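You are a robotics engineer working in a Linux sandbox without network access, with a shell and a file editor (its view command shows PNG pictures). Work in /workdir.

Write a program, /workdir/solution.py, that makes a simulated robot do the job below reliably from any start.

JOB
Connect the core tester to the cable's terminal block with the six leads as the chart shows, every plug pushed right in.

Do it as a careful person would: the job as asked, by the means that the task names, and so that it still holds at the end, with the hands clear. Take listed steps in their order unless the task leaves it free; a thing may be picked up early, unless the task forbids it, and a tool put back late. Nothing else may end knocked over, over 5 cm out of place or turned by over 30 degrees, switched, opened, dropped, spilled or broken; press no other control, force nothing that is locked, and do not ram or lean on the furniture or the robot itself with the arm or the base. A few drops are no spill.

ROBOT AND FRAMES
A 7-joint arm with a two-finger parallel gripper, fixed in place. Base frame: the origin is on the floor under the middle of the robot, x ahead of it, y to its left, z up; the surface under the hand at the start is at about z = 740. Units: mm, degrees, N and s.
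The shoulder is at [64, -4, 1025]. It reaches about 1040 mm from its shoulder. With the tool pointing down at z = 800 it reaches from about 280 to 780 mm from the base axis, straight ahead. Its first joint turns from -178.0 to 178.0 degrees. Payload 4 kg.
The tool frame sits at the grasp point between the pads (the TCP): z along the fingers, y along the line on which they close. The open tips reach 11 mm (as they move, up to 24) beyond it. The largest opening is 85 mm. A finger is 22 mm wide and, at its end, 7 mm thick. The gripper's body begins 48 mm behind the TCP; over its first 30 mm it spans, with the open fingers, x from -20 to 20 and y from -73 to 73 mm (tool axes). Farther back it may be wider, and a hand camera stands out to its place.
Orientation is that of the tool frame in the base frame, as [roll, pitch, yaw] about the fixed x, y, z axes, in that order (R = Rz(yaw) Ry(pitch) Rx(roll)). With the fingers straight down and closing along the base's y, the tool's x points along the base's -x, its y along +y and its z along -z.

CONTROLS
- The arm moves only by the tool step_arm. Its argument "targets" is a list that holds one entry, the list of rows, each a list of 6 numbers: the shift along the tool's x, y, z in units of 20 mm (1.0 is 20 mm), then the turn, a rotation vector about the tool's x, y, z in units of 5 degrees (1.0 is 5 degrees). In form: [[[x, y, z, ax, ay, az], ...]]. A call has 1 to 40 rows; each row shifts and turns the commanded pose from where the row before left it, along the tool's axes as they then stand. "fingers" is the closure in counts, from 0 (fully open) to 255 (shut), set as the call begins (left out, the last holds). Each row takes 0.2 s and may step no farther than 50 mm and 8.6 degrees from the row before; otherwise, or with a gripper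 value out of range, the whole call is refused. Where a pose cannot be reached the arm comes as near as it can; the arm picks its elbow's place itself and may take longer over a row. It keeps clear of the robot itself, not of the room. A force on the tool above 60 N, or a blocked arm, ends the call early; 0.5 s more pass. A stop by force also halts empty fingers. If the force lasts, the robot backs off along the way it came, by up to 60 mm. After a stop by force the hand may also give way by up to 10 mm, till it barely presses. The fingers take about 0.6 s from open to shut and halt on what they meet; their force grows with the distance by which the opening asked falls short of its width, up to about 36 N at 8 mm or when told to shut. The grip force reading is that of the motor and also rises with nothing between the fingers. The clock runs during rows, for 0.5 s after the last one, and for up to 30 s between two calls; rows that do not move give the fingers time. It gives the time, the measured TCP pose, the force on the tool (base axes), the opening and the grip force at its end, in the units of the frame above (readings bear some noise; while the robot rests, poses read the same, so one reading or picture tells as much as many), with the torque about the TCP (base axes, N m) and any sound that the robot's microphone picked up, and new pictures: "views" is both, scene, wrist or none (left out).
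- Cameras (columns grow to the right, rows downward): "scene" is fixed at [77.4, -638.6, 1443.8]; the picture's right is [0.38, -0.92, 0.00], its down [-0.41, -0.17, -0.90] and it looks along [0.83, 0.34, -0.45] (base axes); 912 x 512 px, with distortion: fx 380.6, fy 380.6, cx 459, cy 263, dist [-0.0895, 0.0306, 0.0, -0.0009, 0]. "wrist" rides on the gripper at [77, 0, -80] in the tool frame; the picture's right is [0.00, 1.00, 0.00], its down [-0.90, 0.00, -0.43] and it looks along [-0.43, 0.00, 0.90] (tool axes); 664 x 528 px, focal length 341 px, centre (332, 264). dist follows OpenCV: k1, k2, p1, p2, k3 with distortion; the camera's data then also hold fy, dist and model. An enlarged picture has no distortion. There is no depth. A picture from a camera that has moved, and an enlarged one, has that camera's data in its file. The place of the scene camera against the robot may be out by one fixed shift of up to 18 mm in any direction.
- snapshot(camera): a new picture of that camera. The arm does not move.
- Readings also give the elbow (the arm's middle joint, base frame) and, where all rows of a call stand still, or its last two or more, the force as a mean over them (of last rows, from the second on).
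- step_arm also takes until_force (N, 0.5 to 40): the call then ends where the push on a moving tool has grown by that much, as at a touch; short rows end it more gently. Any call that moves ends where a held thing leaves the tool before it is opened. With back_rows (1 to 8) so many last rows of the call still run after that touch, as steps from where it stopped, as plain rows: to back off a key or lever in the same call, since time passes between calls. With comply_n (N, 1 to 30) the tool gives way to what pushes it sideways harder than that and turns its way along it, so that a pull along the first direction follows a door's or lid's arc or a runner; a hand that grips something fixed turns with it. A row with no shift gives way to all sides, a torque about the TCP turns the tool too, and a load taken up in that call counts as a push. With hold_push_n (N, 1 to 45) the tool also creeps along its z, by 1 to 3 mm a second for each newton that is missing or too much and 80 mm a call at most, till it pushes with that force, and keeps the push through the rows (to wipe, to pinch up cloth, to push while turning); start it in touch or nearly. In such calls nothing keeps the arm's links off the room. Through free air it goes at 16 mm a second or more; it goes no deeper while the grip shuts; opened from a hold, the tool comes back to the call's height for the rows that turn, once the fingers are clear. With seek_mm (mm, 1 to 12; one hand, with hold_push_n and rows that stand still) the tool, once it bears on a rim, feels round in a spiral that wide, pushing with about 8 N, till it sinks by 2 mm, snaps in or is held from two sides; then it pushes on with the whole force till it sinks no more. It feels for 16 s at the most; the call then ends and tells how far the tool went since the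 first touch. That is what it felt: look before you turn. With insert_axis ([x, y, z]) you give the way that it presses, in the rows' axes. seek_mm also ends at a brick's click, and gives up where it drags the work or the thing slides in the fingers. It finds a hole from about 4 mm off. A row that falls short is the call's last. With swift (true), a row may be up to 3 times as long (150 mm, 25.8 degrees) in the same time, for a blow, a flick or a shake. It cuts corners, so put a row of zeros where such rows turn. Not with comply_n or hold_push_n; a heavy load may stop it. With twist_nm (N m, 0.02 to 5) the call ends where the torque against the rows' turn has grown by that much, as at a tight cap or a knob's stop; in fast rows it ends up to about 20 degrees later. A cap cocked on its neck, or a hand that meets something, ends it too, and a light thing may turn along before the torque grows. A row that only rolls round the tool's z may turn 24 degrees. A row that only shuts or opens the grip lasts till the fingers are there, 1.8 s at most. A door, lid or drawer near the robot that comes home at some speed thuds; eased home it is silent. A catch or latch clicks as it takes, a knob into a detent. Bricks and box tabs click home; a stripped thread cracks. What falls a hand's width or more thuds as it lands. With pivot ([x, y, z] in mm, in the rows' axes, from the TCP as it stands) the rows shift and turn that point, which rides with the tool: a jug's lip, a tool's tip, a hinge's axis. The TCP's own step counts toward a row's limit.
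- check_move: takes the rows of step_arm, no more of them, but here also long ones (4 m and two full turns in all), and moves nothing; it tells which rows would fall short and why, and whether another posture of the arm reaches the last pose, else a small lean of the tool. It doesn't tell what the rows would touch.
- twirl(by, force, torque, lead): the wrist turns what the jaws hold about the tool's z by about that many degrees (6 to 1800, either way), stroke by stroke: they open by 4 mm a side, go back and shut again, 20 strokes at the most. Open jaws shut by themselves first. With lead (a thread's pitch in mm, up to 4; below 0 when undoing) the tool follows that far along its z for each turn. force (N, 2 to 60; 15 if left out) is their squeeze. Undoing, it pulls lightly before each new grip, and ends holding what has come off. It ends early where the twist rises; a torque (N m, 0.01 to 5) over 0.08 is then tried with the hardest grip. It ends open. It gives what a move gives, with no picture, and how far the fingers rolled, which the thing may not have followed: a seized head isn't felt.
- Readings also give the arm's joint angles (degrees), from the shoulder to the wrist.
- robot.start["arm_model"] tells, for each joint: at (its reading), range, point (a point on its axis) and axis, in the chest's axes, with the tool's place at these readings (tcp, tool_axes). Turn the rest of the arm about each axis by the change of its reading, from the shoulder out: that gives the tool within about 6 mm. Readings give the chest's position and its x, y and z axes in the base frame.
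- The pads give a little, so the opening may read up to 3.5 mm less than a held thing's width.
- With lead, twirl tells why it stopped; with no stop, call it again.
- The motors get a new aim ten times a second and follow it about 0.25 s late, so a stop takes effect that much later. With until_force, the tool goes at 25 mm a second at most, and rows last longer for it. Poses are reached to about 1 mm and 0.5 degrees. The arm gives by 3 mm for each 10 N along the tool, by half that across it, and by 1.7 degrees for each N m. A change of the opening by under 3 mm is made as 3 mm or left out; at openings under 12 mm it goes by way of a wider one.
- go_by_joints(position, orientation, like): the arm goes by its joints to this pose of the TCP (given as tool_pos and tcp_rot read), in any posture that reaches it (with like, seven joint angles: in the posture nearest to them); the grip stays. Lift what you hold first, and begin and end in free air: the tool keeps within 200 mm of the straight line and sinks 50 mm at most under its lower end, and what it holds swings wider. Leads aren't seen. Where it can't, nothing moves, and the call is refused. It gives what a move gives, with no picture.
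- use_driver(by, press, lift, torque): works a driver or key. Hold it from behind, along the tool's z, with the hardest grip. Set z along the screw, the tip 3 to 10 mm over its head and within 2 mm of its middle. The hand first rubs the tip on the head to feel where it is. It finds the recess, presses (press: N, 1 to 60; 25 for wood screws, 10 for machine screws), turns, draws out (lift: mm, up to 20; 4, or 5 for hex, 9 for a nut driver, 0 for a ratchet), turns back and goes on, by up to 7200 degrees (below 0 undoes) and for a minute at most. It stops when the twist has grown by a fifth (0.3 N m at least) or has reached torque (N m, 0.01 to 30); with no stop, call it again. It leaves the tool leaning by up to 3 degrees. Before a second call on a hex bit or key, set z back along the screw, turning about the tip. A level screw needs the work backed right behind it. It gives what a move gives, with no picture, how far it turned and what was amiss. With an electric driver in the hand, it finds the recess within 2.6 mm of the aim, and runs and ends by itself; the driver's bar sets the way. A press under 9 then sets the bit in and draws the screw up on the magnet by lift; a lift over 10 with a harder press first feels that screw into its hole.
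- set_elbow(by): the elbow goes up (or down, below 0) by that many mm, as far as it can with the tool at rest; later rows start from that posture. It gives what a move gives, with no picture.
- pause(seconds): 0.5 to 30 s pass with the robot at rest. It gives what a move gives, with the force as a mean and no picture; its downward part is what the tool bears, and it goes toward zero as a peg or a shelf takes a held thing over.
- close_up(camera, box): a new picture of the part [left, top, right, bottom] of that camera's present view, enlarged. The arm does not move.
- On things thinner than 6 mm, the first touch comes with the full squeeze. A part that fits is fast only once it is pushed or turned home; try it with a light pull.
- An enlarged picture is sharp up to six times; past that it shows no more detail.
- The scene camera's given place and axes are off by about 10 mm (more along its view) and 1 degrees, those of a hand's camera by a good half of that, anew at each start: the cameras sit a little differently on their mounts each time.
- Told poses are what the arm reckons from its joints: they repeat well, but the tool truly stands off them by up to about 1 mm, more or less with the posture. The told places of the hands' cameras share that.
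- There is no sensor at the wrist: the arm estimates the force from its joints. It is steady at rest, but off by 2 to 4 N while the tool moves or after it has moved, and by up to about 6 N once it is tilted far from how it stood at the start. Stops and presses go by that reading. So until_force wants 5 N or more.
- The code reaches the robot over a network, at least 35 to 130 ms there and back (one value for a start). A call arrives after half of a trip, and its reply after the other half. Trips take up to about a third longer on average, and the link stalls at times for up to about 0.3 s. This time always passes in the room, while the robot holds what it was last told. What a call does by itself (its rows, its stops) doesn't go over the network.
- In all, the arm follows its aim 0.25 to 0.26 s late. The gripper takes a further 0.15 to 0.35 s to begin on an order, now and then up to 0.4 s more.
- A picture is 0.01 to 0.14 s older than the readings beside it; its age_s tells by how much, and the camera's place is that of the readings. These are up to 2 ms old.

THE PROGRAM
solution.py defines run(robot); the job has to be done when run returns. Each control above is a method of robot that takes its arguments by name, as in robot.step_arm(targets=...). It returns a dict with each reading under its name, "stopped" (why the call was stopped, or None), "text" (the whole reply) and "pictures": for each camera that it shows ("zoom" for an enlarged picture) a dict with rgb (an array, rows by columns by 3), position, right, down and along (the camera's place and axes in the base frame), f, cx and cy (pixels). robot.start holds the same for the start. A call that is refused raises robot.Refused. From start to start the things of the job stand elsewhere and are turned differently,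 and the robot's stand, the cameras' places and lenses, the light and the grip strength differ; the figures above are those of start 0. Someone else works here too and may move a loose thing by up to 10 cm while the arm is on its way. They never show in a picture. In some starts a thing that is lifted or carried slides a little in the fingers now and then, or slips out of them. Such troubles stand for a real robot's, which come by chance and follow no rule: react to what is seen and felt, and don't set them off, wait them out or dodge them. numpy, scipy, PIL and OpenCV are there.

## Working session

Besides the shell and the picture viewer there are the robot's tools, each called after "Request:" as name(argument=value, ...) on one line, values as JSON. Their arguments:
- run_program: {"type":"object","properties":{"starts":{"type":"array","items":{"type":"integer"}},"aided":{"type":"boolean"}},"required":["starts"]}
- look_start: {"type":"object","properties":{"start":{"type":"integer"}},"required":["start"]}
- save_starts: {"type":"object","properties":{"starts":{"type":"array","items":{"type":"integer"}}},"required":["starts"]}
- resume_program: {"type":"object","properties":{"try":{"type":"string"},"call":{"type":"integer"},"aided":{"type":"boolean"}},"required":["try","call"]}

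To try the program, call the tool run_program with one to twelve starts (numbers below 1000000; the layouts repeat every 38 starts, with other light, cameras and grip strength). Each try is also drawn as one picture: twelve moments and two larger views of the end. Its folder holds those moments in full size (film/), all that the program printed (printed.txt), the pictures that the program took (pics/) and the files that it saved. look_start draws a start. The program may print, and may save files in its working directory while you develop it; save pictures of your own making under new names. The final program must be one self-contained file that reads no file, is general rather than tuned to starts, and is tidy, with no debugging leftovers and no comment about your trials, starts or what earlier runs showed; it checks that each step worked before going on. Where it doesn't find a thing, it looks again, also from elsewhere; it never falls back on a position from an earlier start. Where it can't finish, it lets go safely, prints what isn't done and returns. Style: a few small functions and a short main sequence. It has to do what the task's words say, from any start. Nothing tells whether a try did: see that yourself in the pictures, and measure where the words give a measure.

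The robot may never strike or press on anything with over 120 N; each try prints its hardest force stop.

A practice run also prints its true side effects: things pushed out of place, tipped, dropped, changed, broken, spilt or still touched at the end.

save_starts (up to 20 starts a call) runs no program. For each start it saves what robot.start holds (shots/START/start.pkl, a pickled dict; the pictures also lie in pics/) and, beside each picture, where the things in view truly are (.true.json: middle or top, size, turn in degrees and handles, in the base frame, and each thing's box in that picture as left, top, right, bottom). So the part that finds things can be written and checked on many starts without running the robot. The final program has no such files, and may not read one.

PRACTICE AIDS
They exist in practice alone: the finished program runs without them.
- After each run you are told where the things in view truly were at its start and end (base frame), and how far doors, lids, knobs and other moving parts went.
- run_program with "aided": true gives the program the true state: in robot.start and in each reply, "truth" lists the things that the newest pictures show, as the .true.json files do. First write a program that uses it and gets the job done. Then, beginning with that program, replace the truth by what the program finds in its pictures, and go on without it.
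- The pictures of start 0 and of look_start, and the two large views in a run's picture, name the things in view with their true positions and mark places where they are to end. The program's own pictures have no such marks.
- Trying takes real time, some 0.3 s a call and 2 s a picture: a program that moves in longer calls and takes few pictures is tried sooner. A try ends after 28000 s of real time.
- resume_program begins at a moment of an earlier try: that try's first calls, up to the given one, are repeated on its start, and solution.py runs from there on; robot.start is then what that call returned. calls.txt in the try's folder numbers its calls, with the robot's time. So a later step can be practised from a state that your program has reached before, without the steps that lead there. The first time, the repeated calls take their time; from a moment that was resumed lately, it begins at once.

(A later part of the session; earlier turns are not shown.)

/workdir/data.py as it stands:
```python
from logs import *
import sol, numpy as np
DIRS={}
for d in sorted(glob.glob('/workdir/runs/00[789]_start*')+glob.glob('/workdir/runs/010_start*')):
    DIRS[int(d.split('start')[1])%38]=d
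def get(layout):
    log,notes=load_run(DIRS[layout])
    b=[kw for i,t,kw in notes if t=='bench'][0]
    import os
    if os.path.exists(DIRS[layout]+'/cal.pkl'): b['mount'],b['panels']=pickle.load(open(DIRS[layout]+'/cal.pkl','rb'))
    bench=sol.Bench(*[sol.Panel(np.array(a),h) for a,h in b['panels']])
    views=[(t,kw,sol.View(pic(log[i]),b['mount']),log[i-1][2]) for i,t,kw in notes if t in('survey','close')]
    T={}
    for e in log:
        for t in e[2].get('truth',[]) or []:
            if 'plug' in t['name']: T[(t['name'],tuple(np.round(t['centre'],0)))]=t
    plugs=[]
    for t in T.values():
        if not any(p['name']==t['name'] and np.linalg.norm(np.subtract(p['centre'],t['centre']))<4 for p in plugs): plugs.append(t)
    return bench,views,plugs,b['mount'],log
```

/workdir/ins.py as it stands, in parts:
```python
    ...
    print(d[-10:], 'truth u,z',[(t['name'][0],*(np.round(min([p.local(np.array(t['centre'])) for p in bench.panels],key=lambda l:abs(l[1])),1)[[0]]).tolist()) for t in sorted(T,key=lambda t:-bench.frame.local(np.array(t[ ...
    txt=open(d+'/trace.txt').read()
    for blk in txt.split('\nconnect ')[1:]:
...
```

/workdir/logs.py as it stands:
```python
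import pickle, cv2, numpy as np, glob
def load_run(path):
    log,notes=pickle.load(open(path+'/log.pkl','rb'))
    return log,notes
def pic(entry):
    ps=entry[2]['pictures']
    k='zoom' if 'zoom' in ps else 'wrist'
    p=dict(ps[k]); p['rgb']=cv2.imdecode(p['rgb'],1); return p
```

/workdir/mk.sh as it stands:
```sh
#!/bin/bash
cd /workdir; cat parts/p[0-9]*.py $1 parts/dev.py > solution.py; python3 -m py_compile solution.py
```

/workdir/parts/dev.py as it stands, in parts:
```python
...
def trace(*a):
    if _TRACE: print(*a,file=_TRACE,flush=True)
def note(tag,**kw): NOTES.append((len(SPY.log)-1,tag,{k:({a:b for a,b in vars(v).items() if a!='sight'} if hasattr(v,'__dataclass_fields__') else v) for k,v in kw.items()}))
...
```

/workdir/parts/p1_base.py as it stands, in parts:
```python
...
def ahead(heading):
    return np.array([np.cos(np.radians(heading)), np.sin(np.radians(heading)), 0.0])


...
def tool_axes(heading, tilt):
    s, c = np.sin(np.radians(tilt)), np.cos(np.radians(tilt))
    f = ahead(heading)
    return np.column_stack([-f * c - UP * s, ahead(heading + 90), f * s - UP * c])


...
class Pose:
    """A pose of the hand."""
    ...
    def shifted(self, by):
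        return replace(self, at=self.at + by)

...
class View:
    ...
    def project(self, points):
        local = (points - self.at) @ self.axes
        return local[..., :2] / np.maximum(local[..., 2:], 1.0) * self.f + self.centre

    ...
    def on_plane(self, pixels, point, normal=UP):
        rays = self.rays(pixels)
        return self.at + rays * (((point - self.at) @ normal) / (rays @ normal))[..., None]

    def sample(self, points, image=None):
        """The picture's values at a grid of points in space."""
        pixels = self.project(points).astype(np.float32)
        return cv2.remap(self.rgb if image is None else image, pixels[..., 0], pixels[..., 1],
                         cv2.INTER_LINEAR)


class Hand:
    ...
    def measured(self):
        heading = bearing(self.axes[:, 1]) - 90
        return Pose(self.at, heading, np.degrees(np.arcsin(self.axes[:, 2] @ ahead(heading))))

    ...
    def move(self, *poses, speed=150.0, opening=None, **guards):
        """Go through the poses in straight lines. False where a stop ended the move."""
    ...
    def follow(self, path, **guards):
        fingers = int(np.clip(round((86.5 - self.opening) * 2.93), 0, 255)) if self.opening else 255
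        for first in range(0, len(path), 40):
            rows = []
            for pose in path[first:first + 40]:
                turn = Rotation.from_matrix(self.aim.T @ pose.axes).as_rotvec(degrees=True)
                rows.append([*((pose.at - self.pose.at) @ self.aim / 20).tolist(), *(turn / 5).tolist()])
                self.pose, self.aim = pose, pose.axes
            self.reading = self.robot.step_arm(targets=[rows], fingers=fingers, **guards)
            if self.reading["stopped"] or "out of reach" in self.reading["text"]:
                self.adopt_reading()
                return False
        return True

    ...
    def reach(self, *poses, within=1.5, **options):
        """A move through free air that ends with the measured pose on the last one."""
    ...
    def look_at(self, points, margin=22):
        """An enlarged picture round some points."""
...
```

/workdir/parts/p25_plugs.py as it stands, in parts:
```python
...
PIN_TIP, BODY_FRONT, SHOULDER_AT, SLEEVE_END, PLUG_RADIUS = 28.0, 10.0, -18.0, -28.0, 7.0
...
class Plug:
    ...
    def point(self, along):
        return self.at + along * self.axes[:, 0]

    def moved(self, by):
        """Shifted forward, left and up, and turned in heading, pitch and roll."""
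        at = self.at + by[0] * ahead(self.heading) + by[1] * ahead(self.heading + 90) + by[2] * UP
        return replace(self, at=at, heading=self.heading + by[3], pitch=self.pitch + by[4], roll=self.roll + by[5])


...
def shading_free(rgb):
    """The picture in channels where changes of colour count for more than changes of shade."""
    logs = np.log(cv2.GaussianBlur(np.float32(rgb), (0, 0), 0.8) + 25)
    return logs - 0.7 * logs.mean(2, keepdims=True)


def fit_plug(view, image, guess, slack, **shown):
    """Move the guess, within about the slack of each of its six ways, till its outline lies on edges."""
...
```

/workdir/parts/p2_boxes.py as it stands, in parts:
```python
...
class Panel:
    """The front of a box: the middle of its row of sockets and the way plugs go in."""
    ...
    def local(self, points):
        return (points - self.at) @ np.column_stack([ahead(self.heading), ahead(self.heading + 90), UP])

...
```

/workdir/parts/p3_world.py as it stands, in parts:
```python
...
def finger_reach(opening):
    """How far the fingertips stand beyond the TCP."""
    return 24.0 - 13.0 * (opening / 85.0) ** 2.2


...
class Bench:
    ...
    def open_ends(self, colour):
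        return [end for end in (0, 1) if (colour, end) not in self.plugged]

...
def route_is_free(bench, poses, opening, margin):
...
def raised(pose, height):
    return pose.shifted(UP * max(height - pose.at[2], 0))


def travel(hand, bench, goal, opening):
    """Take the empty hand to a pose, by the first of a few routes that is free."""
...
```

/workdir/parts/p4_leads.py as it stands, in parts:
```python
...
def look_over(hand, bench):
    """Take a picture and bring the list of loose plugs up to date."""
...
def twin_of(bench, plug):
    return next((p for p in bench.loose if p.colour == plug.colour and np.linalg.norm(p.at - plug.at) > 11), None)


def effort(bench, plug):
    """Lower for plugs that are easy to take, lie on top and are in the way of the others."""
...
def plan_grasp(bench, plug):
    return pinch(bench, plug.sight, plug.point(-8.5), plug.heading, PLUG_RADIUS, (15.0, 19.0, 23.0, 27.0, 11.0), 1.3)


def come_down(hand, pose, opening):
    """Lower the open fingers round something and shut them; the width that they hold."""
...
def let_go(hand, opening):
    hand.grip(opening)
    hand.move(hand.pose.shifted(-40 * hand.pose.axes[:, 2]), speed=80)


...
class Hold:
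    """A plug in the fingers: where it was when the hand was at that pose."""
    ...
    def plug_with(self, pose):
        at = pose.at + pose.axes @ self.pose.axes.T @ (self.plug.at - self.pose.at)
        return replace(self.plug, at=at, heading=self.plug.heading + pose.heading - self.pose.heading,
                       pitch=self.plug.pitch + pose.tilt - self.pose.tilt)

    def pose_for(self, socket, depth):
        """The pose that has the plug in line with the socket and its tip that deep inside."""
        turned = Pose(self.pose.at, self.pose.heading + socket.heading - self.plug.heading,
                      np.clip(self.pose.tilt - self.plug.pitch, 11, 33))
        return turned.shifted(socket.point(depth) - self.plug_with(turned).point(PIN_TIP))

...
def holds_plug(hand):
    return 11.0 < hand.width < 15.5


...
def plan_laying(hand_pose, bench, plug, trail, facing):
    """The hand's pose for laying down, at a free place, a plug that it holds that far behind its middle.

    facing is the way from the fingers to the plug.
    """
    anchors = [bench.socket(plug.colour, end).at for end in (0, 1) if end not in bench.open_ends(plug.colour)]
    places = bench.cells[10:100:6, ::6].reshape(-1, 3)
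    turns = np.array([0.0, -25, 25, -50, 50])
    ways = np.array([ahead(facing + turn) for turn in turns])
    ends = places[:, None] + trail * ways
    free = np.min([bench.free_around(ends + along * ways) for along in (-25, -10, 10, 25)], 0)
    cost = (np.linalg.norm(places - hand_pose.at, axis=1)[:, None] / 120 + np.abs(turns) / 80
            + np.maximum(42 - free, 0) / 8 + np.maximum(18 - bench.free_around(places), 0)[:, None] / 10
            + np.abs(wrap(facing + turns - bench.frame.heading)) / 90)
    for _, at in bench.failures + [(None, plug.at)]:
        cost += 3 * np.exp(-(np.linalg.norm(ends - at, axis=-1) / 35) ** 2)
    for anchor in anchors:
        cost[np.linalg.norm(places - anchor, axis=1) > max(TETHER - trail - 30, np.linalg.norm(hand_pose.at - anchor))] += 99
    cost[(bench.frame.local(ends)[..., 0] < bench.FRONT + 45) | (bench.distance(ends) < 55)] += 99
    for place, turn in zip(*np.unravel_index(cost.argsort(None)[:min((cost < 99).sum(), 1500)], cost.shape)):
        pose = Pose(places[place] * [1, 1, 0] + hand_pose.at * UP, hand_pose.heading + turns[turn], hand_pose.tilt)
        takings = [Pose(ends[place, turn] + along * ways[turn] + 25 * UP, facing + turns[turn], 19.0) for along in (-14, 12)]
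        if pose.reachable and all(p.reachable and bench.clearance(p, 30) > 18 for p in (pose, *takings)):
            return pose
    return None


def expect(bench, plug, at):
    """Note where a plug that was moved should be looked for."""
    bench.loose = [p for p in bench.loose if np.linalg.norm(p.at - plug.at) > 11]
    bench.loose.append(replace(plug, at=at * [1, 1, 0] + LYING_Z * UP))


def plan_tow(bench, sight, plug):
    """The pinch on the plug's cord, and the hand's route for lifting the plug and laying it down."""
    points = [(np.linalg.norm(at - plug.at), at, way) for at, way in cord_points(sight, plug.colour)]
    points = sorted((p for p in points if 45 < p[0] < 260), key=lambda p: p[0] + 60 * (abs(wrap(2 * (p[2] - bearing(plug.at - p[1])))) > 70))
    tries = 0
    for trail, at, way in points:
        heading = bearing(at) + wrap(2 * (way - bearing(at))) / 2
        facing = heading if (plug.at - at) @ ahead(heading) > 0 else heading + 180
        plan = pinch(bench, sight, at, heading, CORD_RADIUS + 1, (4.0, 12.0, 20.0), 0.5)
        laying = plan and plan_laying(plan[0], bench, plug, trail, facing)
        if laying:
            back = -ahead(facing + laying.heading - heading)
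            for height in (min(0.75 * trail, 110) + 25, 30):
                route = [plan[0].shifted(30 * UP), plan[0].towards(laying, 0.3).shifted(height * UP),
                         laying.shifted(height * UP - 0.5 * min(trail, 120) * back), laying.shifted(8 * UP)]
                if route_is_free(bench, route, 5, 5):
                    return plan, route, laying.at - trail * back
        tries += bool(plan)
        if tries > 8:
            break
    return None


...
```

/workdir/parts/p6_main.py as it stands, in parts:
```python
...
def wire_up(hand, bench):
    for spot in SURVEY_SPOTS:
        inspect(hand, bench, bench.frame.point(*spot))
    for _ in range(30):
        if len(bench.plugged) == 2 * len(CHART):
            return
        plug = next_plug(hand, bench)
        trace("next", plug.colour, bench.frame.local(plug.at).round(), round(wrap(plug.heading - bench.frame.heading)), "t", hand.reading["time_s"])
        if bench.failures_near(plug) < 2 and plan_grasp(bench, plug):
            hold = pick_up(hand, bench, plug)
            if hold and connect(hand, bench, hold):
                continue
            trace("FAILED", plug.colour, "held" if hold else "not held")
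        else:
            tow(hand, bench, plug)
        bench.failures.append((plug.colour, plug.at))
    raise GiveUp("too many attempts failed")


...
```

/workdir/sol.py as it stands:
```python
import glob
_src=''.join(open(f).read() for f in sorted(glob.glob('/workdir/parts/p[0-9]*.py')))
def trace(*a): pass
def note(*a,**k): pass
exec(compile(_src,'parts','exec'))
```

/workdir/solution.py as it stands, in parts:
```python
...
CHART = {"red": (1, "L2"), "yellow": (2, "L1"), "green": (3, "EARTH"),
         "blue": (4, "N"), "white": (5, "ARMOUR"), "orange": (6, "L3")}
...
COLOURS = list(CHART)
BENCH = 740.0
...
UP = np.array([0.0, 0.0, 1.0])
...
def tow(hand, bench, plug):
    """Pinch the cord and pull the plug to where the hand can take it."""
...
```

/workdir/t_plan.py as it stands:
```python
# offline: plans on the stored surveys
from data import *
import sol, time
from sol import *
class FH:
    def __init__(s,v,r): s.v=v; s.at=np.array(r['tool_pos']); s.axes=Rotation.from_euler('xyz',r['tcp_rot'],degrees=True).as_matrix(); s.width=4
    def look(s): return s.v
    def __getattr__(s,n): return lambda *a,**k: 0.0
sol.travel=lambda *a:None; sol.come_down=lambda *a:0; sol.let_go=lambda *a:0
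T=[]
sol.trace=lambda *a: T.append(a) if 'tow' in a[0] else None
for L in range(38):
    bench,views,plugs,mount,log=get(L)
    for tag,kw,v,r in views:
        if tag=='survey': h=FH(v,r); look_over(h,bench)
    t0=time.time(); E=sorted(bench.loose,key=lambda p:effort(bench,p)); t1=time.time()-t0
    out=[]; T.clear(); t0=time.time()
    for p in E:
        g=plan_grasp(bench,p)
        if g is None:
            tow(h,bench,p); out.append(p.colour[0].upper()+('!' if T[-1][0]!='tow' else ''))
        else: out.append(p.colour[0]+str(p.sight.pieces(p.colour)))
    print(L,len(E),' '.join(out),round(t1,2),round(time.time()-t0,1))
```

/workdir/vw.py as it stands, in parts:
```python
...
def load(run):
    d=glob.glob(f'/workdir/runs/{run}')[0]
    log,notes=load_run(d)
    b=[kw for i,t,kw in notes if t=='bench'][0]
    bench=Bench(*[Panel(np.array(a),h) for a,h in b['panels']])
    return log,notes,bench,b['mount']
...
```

```bash
cd /workdir; cat > parts/p5_sockets.py <<'E'
# ---------------------------------------------------------------- plugging in

CARRY_Z, STAND_OFF = BENCH + 92, 8.0
HOME = PIN_TIP - BODY_FRONT


def carry(hand, bench, goal):
    """Take the held plug to a pose before its socket, keeping low. False where it did not get there."""
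    start = hand.pose
    lifts = [raised(start.shifted(-back * ahead(start.heading)), CARRY_Z) for back in (30, 0)]
    lift = next((p for p in lifts if route_is_free(bench, [start, p], 14, 4)), lifts[-1])
    forward, left, _ = bench.frame.local(lift.at)
    near, routes = raised(goal.shifted(-20 * ahead(goal.heading)), CARRY_Z - 10), []
    for lane, tilt in ((-105, 12.0), (-140, 8.0), (-180, 2.0)):
        out = Pose(bench.frame.point(min(forward, lane), left, CARRY_Z - BENCH), lift.heading, tilt)
        before = Pose(bench.frame.point(lane, bench.frame.local(goal.at)[1], CARRY_Z - BENCH), goal.heading, tilt)
        routes += [[lift, out, before, near], [lift, replace(out, heading=goal.heading), before, near]]
    route = next((r for r in routes if route_is_free(bench, r, 14, 4)), routes[0])
    return hand.move(lift, speed=80) and holds_plug(hand) and hand.reach(*route[1:], goal, speed=130) and holds_plug(hand)


def set_down(hand, bench, hold):
    """Lay the plug on the bench again, if it is still in the fingers."""
    if holds_plug(hand):
        lying = Pose(hand.at * [1, 1, 0] + UP * (BENCH + 28), hand.pose.heading, 12.0)
        back = raised(hand.pose.shifted(-50 * ahead(hand.pose.heading)), CARRY_Z)
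        lying = plan_laying(lying, bench, hold.plug, 15.0, lying.heading) or lying.shifted(-100 * ahead(lying.heading))
        hand.move(back, raised(lying, CARRY_Z), lying.shifted(15 * UP), speed=100)
        hand.move(lying, speed=25, until_force=8)
    expect(bench, hold.plug, hand.at)
    let_go(hand, 24.0)


def sight_hole(view, socket):
    """The socket, set right by where its dark hole shows in the picture; None where it does not."""
    grid = np.arange(-80, 81) / 10
    face = view.sample(socket.point(left=-grid[None], up=-grid[:, None])).min(2)
    radius = np.hypot(*np.meshgrid(grid[40:-40], grid[40:-40]))
    rim, hole = np.exp(-((radius - 2.9) / 0.25) ** 2), np.exp(-((radius - 2.0) / 0.4) ** 2)
    scores = cv2.matchTemplate(np.log(np.float32(face) + 25), np.float32(rim / rim.sum() - hole / hole.sum()), cv2.TM_CCORR)
    down, right = np.array(np.unravel_index(scores.argmax(), scores.shape)) / 10 - 4
    trace("   hole", round(float(scores.max()), 2), "right", round(right, 1), "down", round(down, 1))
    return Panel(socket.point(left=-right, up=-down), socket.heading) if scores.max() > 0.55 else None


def look_in_hand(hand, hold, socket, pin):
    """An enlarged picture of the held plug before the socket, and the hold as it shows there."""
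    guess = hold.plug_with(hand.measured)
    view = hand.look_at(np.array([guess.point(SLEEVE_END - 3), socket.at]))
    image = shading_free(view.rgb)

    def fitted(plug):
        return fit_plug(view, image, plug, [1.5, 0.5, 0.7, 2, 4, 8], pin=pin, flanks=False)

    best = max((fitted(replace(guess, roll=roll)) for roll in (0, 15, 30)), key=lambda plug: plug.fit)
    slid = max((fitted(replace(guess, roll=best.roll).moved([along, 0, 0, 0, pitch, 0]))
                for along, pitch in product((-7, -3.5, 0, 3.5, 7), (-24, -12, 0, 12, 24))), key=lambda plug: plug.fit)
    trace("   held", ((best.at - guess.at) @ guess.axes).round(1), "p", round(best.pitch - guess.pitch, 1), "fit", round(best.fit, 2), "slid", ((slid.at - guess.at) @ guess.axes).round(1), round(slid.pitch - guess.pitch, 1), round(slid.fit, 2), "SLID" * int(slid.fit > best.fit + 0.05))
    best = slid if slid.fit > best.fit + 0.05 else best
    note("held", guess=guess, best=best, socket=socket, pin=pin)
    return view, Hold(best, hand.measured)


def advance(hand, hold, socket, depth, **options):
    """Move the pin's tip along the socket's axis, making up for what the arm stands off it."""
    hand.move(hand.pose.shifted(socket.point(depth) - socket.point(*hold.tip(hand, socket))), **options)


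def enter(hand, hold, socket):
    """Aim the pin at the socket and slide it in, again after a miss. The hold, and whether it is in."""
    for _ in range(4):
        view, hold = look_in_hand(hand, hold, socket, pin=True)
        hole = sight_hole(view, socket) or socket
        if not holds_plug(hand) or abs(hold.plug_with(hold.pose_for(hole, 0)).pitch) > 12:
            break
        hand.move(hold.pose_for(hole, -STAND_OFF + 2), speed=30)
        advance(hand, hold, hole, -4.0, speed=20)
        advance(hand, hold, hole, -1.5, speed=15)
        trace("   at", hold.tip(hand, hole).round(1))
        advance(hand, hold, hole, 7.0, speed=10, until_force=9)
        view, hold = look_in_hand(hand, hold, hole, pin=hold.tip(hand, hole)[0] < 3)
        depth, *off_axis = hold.tip(hand, hole)
        trace("   in", hold.tip(hand, hole).round(1))
        if depth > 3 and np.hypot(*off_axis) < 2.5 and holds_plug(hand):
            return hold, True
        tip = hold.plug.point(PIN_TIP)
        touch = view.on_plane(view.project(tip), hole.at, ahead(hole.heading))
        hold = Hold(replace(hold.plug, at=hold.plug.at + (touch - tip) * (abs(depth) < 3)), hold.pose)
        trace("MISS")
        hand.move(hand.pose.shifted(-(STAND_OFF + 7) * ahead(hole.heading)), speed=30)
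        hand.reach(hold.pose_for(hole, -STAND_OFF), speed=30)
    return hold, False


def push_home(hand, hold, socket):
    """Push till the plug has snapped in and goes no deeper, then ease off. Whether it snapped."""
    way, start, snapped = ahead(socket.heading), hand.force, False
    for _ in range(20):
        before, after_snap = hold.tip(hand, socket)[0], snapped
        free = hand.move(hand.pose.shifted(way * np.clip(HOME - before, 4, 6)), speed=14)
        depth, push = hold.tip(hand, socket)[0], (start - hand.force) @ way
        snapped = snapped or "snap" in str(hand.reading.get("heard"))
        trace("   push", round(depth, 1), round(push, 1))
        if not free or (after_snap and depth - before < 1.6 and push > 10) or depth > HOME + 5.5 or push > 50:
            break
    hand.move(hand.pose.shifted(-way * max((hand.pose.at - hand.at) @ way - 2, 0)), speed=40)
    return snapped


def seen_in_socket(view, socket, colour):
    """The plug as it shows in the socket, or None."""
    image, guess = shading_free(view.rgb), Plug(colour, socket.point(-BODY_FRONT), socket.heading)
    fits = [fit_plug(view, image, guess.moved([-out, 0, 0, 0, 0, roll]), [3, 0.7, 0.3, 2, 2, 8], pin=False)
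            for out in (0, 3, 6, 10) for roll in (0, 15, 30)]
    best = max(fits, key=lambda plug: plug.fit)
    trace("   seat", socket.local(best.at).round(1), round(best.fit, 2))
    note("seat", best=best, socket=socket)
    return best if best.fit > 0.6 else None


def stands_out(plug, socket):
    return socket.local(plug.at)[0] < -BODY_FRONT - 1.8


def press_shoulder(hand, bench, plug, socket):
    """Take an entered plug by its sleeve, where it cannot slide through the fingers, and push it home."""
    axes = tool_axes(socket.heading, 15.0)
    pose = Pose(plug.point(SHOULDER_AT - 1.5) - 2.5 * UP - axes @ [-11, 0, finger_reach(8)], socket.heading, 15.0)
    trace("PRESS", plug.colour)
    travel(hand, bench, pose.shifted(45 * UP), 20.0)
    come_down(hand, pose, 20.0)
    push_home(hand, Hold(plug, hand.measured.shifted(1.5 * ahead(socket.heading))), socket)
    let_go(hand, 22.0)


def make_sure(hand, bench, colour, end, snapped=True):
    """Look at a plug from just above, and press it again while it is not right in."""
    socket = bench.socket(colour, end)
    for _ in range(3):
        view = hand.look_at(socket.point(np.array([-55.0, 0.0])))
        plug = seen_in_socket(view, socket, colour)
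        if plug is None and sight_hole(view, socket):
            return False
        if snapped and (plug is None or not stands_out(plug, socket)):
            return True
        press_shoulder(hand, bench, plug or Plug(colour, socket.point(-BODY_FRONT - 6), socket.heading), socket)
        snapped = True
    return True


def end_for(bench, plug):
    """A lead's first plug goes to the farther box only where that will not drag its twin along."""
    ends = sorted(bench.open_ends(plug.colour), key=lambda end: np.linalg.norm(bench.panels[end].at - plug.at))
    twin = twin_of(bench, plug) or plug
    slack = np.linalg.norm(bench.socket(plug.colour, ends[-1]).at - twin.at) < 375 and bench.frame.local(twin.at)[0] < -40
    return ends[-1] if slack else ends[0]


def connect(hand, bench, hold):
    """Carry the held plug to its socket and push it in."""
    colour, end = hold.plug.colour, end_for(bench, hold.plug)
    socket = bench.socket(colour, end)
    trace("connect", colour, end)
    entered = carry(hand, bench, hold.pose_for(socket, -STAND_OFF))
    if entered:
        hold, entered = enter(hand, hold, socket)
    if not entered:
        set_down(hand, bench, hold)
        return False
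    snapped = push_home(hand, hold, socket)
    let_go(hand, 22.0)
    if not make_sure(hand, bench, colour, end, snapped):
        expect(bench, hold.plug, hand.at)
        return False
    bench.plugged.add((colour, end))
    return True


def check_all(hand, bench):
    """Look at every plug once more; one that has come out counts as loose again."""
    for end, panel in enumerate(bench.panels):
        travel(hand, bench, Pose(panel.point(-45, 0, 110), panel.heading, 10.0), 30.0)
        view = hand.look()
        plugs = {colour: seen_in_socket(view, bench.socket(colour, end), colour) for colour in COLOURS}
        for colour, plug in plugs.items():
            socket = bench.socket(colour, end)
            if plug is None or stands_out(plug, socket):
                trace("RECHECK", colour, end)
                travel(hand, bench, Pose(socket.point(-35, 0, 60), socket.heading, 15.0), 22.0)
                if not make_sure(hand, bench, colour, end):
                    bench.plugged.remove((colour, end))
    return len(bench.plugged) == 2 * len(CHART)


E
python3 - <<'E'
s=open('/workdir/parts/p6_main.py').read()
s=s.replace('''    for _ in range(30):
        if len(bench.plugged) == 2 * len(CHART):''','''    for _ in range(36):
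        if len(bench.plugged) == 2 * len(CHART) and check_all(hand, bench):''')
s=s.replace('''        else:
            tow(hand, bench, plug)''','''        else:
            tow(hand, bench, plug)''')
open('/workdir/parts/p6_main.py','w').write(s)
s=open('/workdir/t_plan.py').read()
s=s[:s.index('sol.travel')]+'''for L in range(38):
    bench,views,plugs,mount,log=get(L)
    S=[look_over(FH(v,r),bench) for tag,kw,v,r in views if tag=='survey']
    E=sorted(bench.loose,key=lambda p:effort(bench,p))
    out=[]; t0=time.time()
    for p in E:
        g=plan_grasp(bench,p)
        if g is None:
            plan=next((q for s in S if (q:=plan_tow(bench,s,p))),None)
            out.append(p.colour[0].upper()+(str(bench.frame.local(p.at)[:2].round().astype(int).tolist())+'>'+str(bench.frame.local(plan[2])[:2].round().astype(int).tolist()) if plan else '!').replace(' ',''))
        else: out.append(p.colour[0])
    if L<14 or any('!' in o for o in out): print(L,len(E),' '.join(out),round(time.time()-t0,1))
'''
open('/workdir/t_plan.py','w').write(s)
E
./mk.sh; python3 t_plan.py
```

```text
0 12 g w g O[-84,253]>[-154,247] Y[92,-267]>[59,-387] O[-75,271]>[-114,216] R[86,337]>[-60,195] W[-13,-306]>[-25,-463] B! Y[73,-300]>[58,-366] R[90,375]>[-66,196] B! 0.3
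1 12 o g o r g b r Y[89,-318]>[3,-286] b w Y[110,-349]>[5,-283] w 0.1
2 12 o o g w g b R[71,253]>[57,342] w y b R[72,291]>[29,345] y 0.0
3 12 o r W[16,-242]>[-34,-372] o g b W[4,-280]>[-24,-386] r b y G[-63,-236]>[-103,-337] y 0.1
4 12 g o w g o r B[-31,403]>[1,334] W[-112,-354]>[-65,-262] b y R[79,414]>[26,327] y 0.2
5 12 g o g b O[-108,268]>[-69,179] Y[-37,-421]>[-6,-345] y b w R[116,277]>[70,407] r w 0.1
6 12 g o g o r W[46,-248]>[36,-351] b y r W[51,-286]>[12,-340] y B[71,394]>[-54,244] 0.1
7 7 g w g O[7,279]>[-47,314] Y[106,-315]>[50,-442] w y 0.0
8 12 g o g o Y[124,-275]>[-89,-124] W[22,-382]>[59,-468] R[108,370]>[70,313] w B[10,446]>[23,353] Y[111,-310]>[-70,-306] b R[127,403]>[68,323] 0.1
9 12 o G[-143,-191]>[-203,-152] o w G[-143,-214]>[-60,-239] y y W[-17,-373]>[-39,-267] r b r b 0.1
10 12 g o o r w y G[-86,-288]>[-85,-192] b w r y B[22,484]>[-68,435] 0.0
11 12 r g o r b y G[-115,-241]>[-72,-151] W[66,-280]>[57,-371] w b O[5,306]>[-56,127] y 0.1
12 12 g g y b O[68,279]>[80,464] o W[-2,-371]>[-72,-350] y b R[-78,273]>[-56,213] W[10,-407]>[-19,-319] R[-77,311]>[-81,195] 0.1
13 12 g o g o r w w y R[74,389]>[5,312] b y B[-82,450]>[-37,314] 0.1
34 12 g o g o W[97,-249]>[55,-350] y B! W[104,-287]>[61,-350] y B! R[82,377]>[27,341] R[94,413]>[32,339] 0.2
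```

```bash
cd /workdir; python3 - <<'E'
s=open('/workdir/parts/p4_leads.py').read()
s=s.replace("45 < p[0] < 260","45 < p[0] < 310").replace("(4.0, 12.0, 20.0), 0.5)","(4.0, 12.0, 19.0, 26.0), 0.5)")
s=s.replace('''    for _, at in bench.failures + [(None, plug.at)]:''','''    forward, left, _ = np.moveaxis(bench.frame.local(ends), -1, 0)
    cost += np.clip(forward + 150, 0, None) * np.interp(np.abs(left), [230, 330], [1 / 25, 1 / 120])
    for _, at in bench.failures + [(None, plug.at)]:''')
s=s.replace("cost[(bench.frame.local(ends)[..., 0] < bench.FRONT + 45) |","cost[(forward < bench.FRONT + 45) |")
s=s.replace("        if tries > 8:","        if tries > 14:")
open('/workdir/parts/p4_leads.py','w').write(s)
E
./mk.sh; python3 t_plan.py | grep -E "^(0|4|8|11|12|34) |!"
cat > sm.py <<'E'
# one line per event of a batch
import sys,re,glob
from vw import *
for d in sorted(glob.glob('/workdir/runs/'+sys.argv[1]),key=lambda d:int(d.split('start')[1])):
    out=[]
    for l in open(d+'/trace.txt'):
        w=l.split()
        if not w: continue
        if w[0]=='next': cur=w[1][0]
        if w[0]=='connect': out.append(w[1][0]+w[2])
        if w[0]=='tow': out.append('T'+w[1][0])
        if w[0]=='no': out.append('NOTOW'+w[3][0])
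        if w[0]=='FAILED': out.append('F'+w[1][0]+('h' if w[2]=='held' else ''))
        if w[0] in('MISS','PRESS','RECHECK'): out.append(w[0])
        if w[0]=='refused': out.append('REFUSED')
        if 'SLID' in l: out.append('SLID')
        if 'left the tool' in l: out.append('LOST')
        elif 'out of reach' in l: out.append('OOR'+w[0])
        elif w[0][0]=='#' and 'stopped' in l: out.append('stop'+w[0])
        if 'heard' in l and 'snap' not in l: out.append('['+l.split('heard: ')[1][:12].strip()+']')
    try:
        log,notes,bench,mount=load(d.split('/')[-1])
        T=[t for t in log[-1][2].get('truth',[]) or [] if 'plug' in t['name']]
        dep=[min((bench.socket(t['name'].split()[0],e).local(np.array(t['centre'])) for e in (0,1)),key=np.linalg.norm) for t in T]
        res=f"n={len(T)} u={min([x[0] for x in dep]):.1f}..{max([x[0] for x in dep]):.1f} off={max([np.hypot(*x[1:]) for x in dep]):.1f}" if T else ''
    except Exception as e: res=repr(e)
    s=int(d.split('start')[1]); print(s,f'(L{s%38})',res,' '.join(out))
E
```

```text
0 12 g w g O[-84,253]>[-154,247] Y[92,-267]>[-151,-85] O[-75,271]>[-159,246] R[86,337]>[-145,221] W[-13,-306]>[-175,-358] B[5,418]>[-142,160] Y[73,-300]>[-164,-375] R[90,375]>[-155,246] B[9,455]>[-140,158] 0.2
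4 12 g o w g o r B[-31,403]>[-148,500] W[-112,-354]>[-155,-277] b y R[79,414]>[-123,504] y 0.1
8 12 g o g o Y[124,-275]>[-149,-124] W[22,-382]>[-138,-366] R[108,370]>[-99,363] w B[10,446]>[-142,383] Y[111,-310]>[-145,-306] b R[127,403]>[-84,364] 0.1
11 12 r g o r b y G[-115,-241]>[-199,-321] W[66,-280]>[-138,-341] w b O[5,306]>[-144,455] y 0.1
12 12 g g y b O[68,279]>[-100,449] o W[-2,-371]>[-147,-365] y b R[-78,273]>[-161,213] W[10,-407]>[-137,-362] R[-77,311]>[-156,210] 0.1
```

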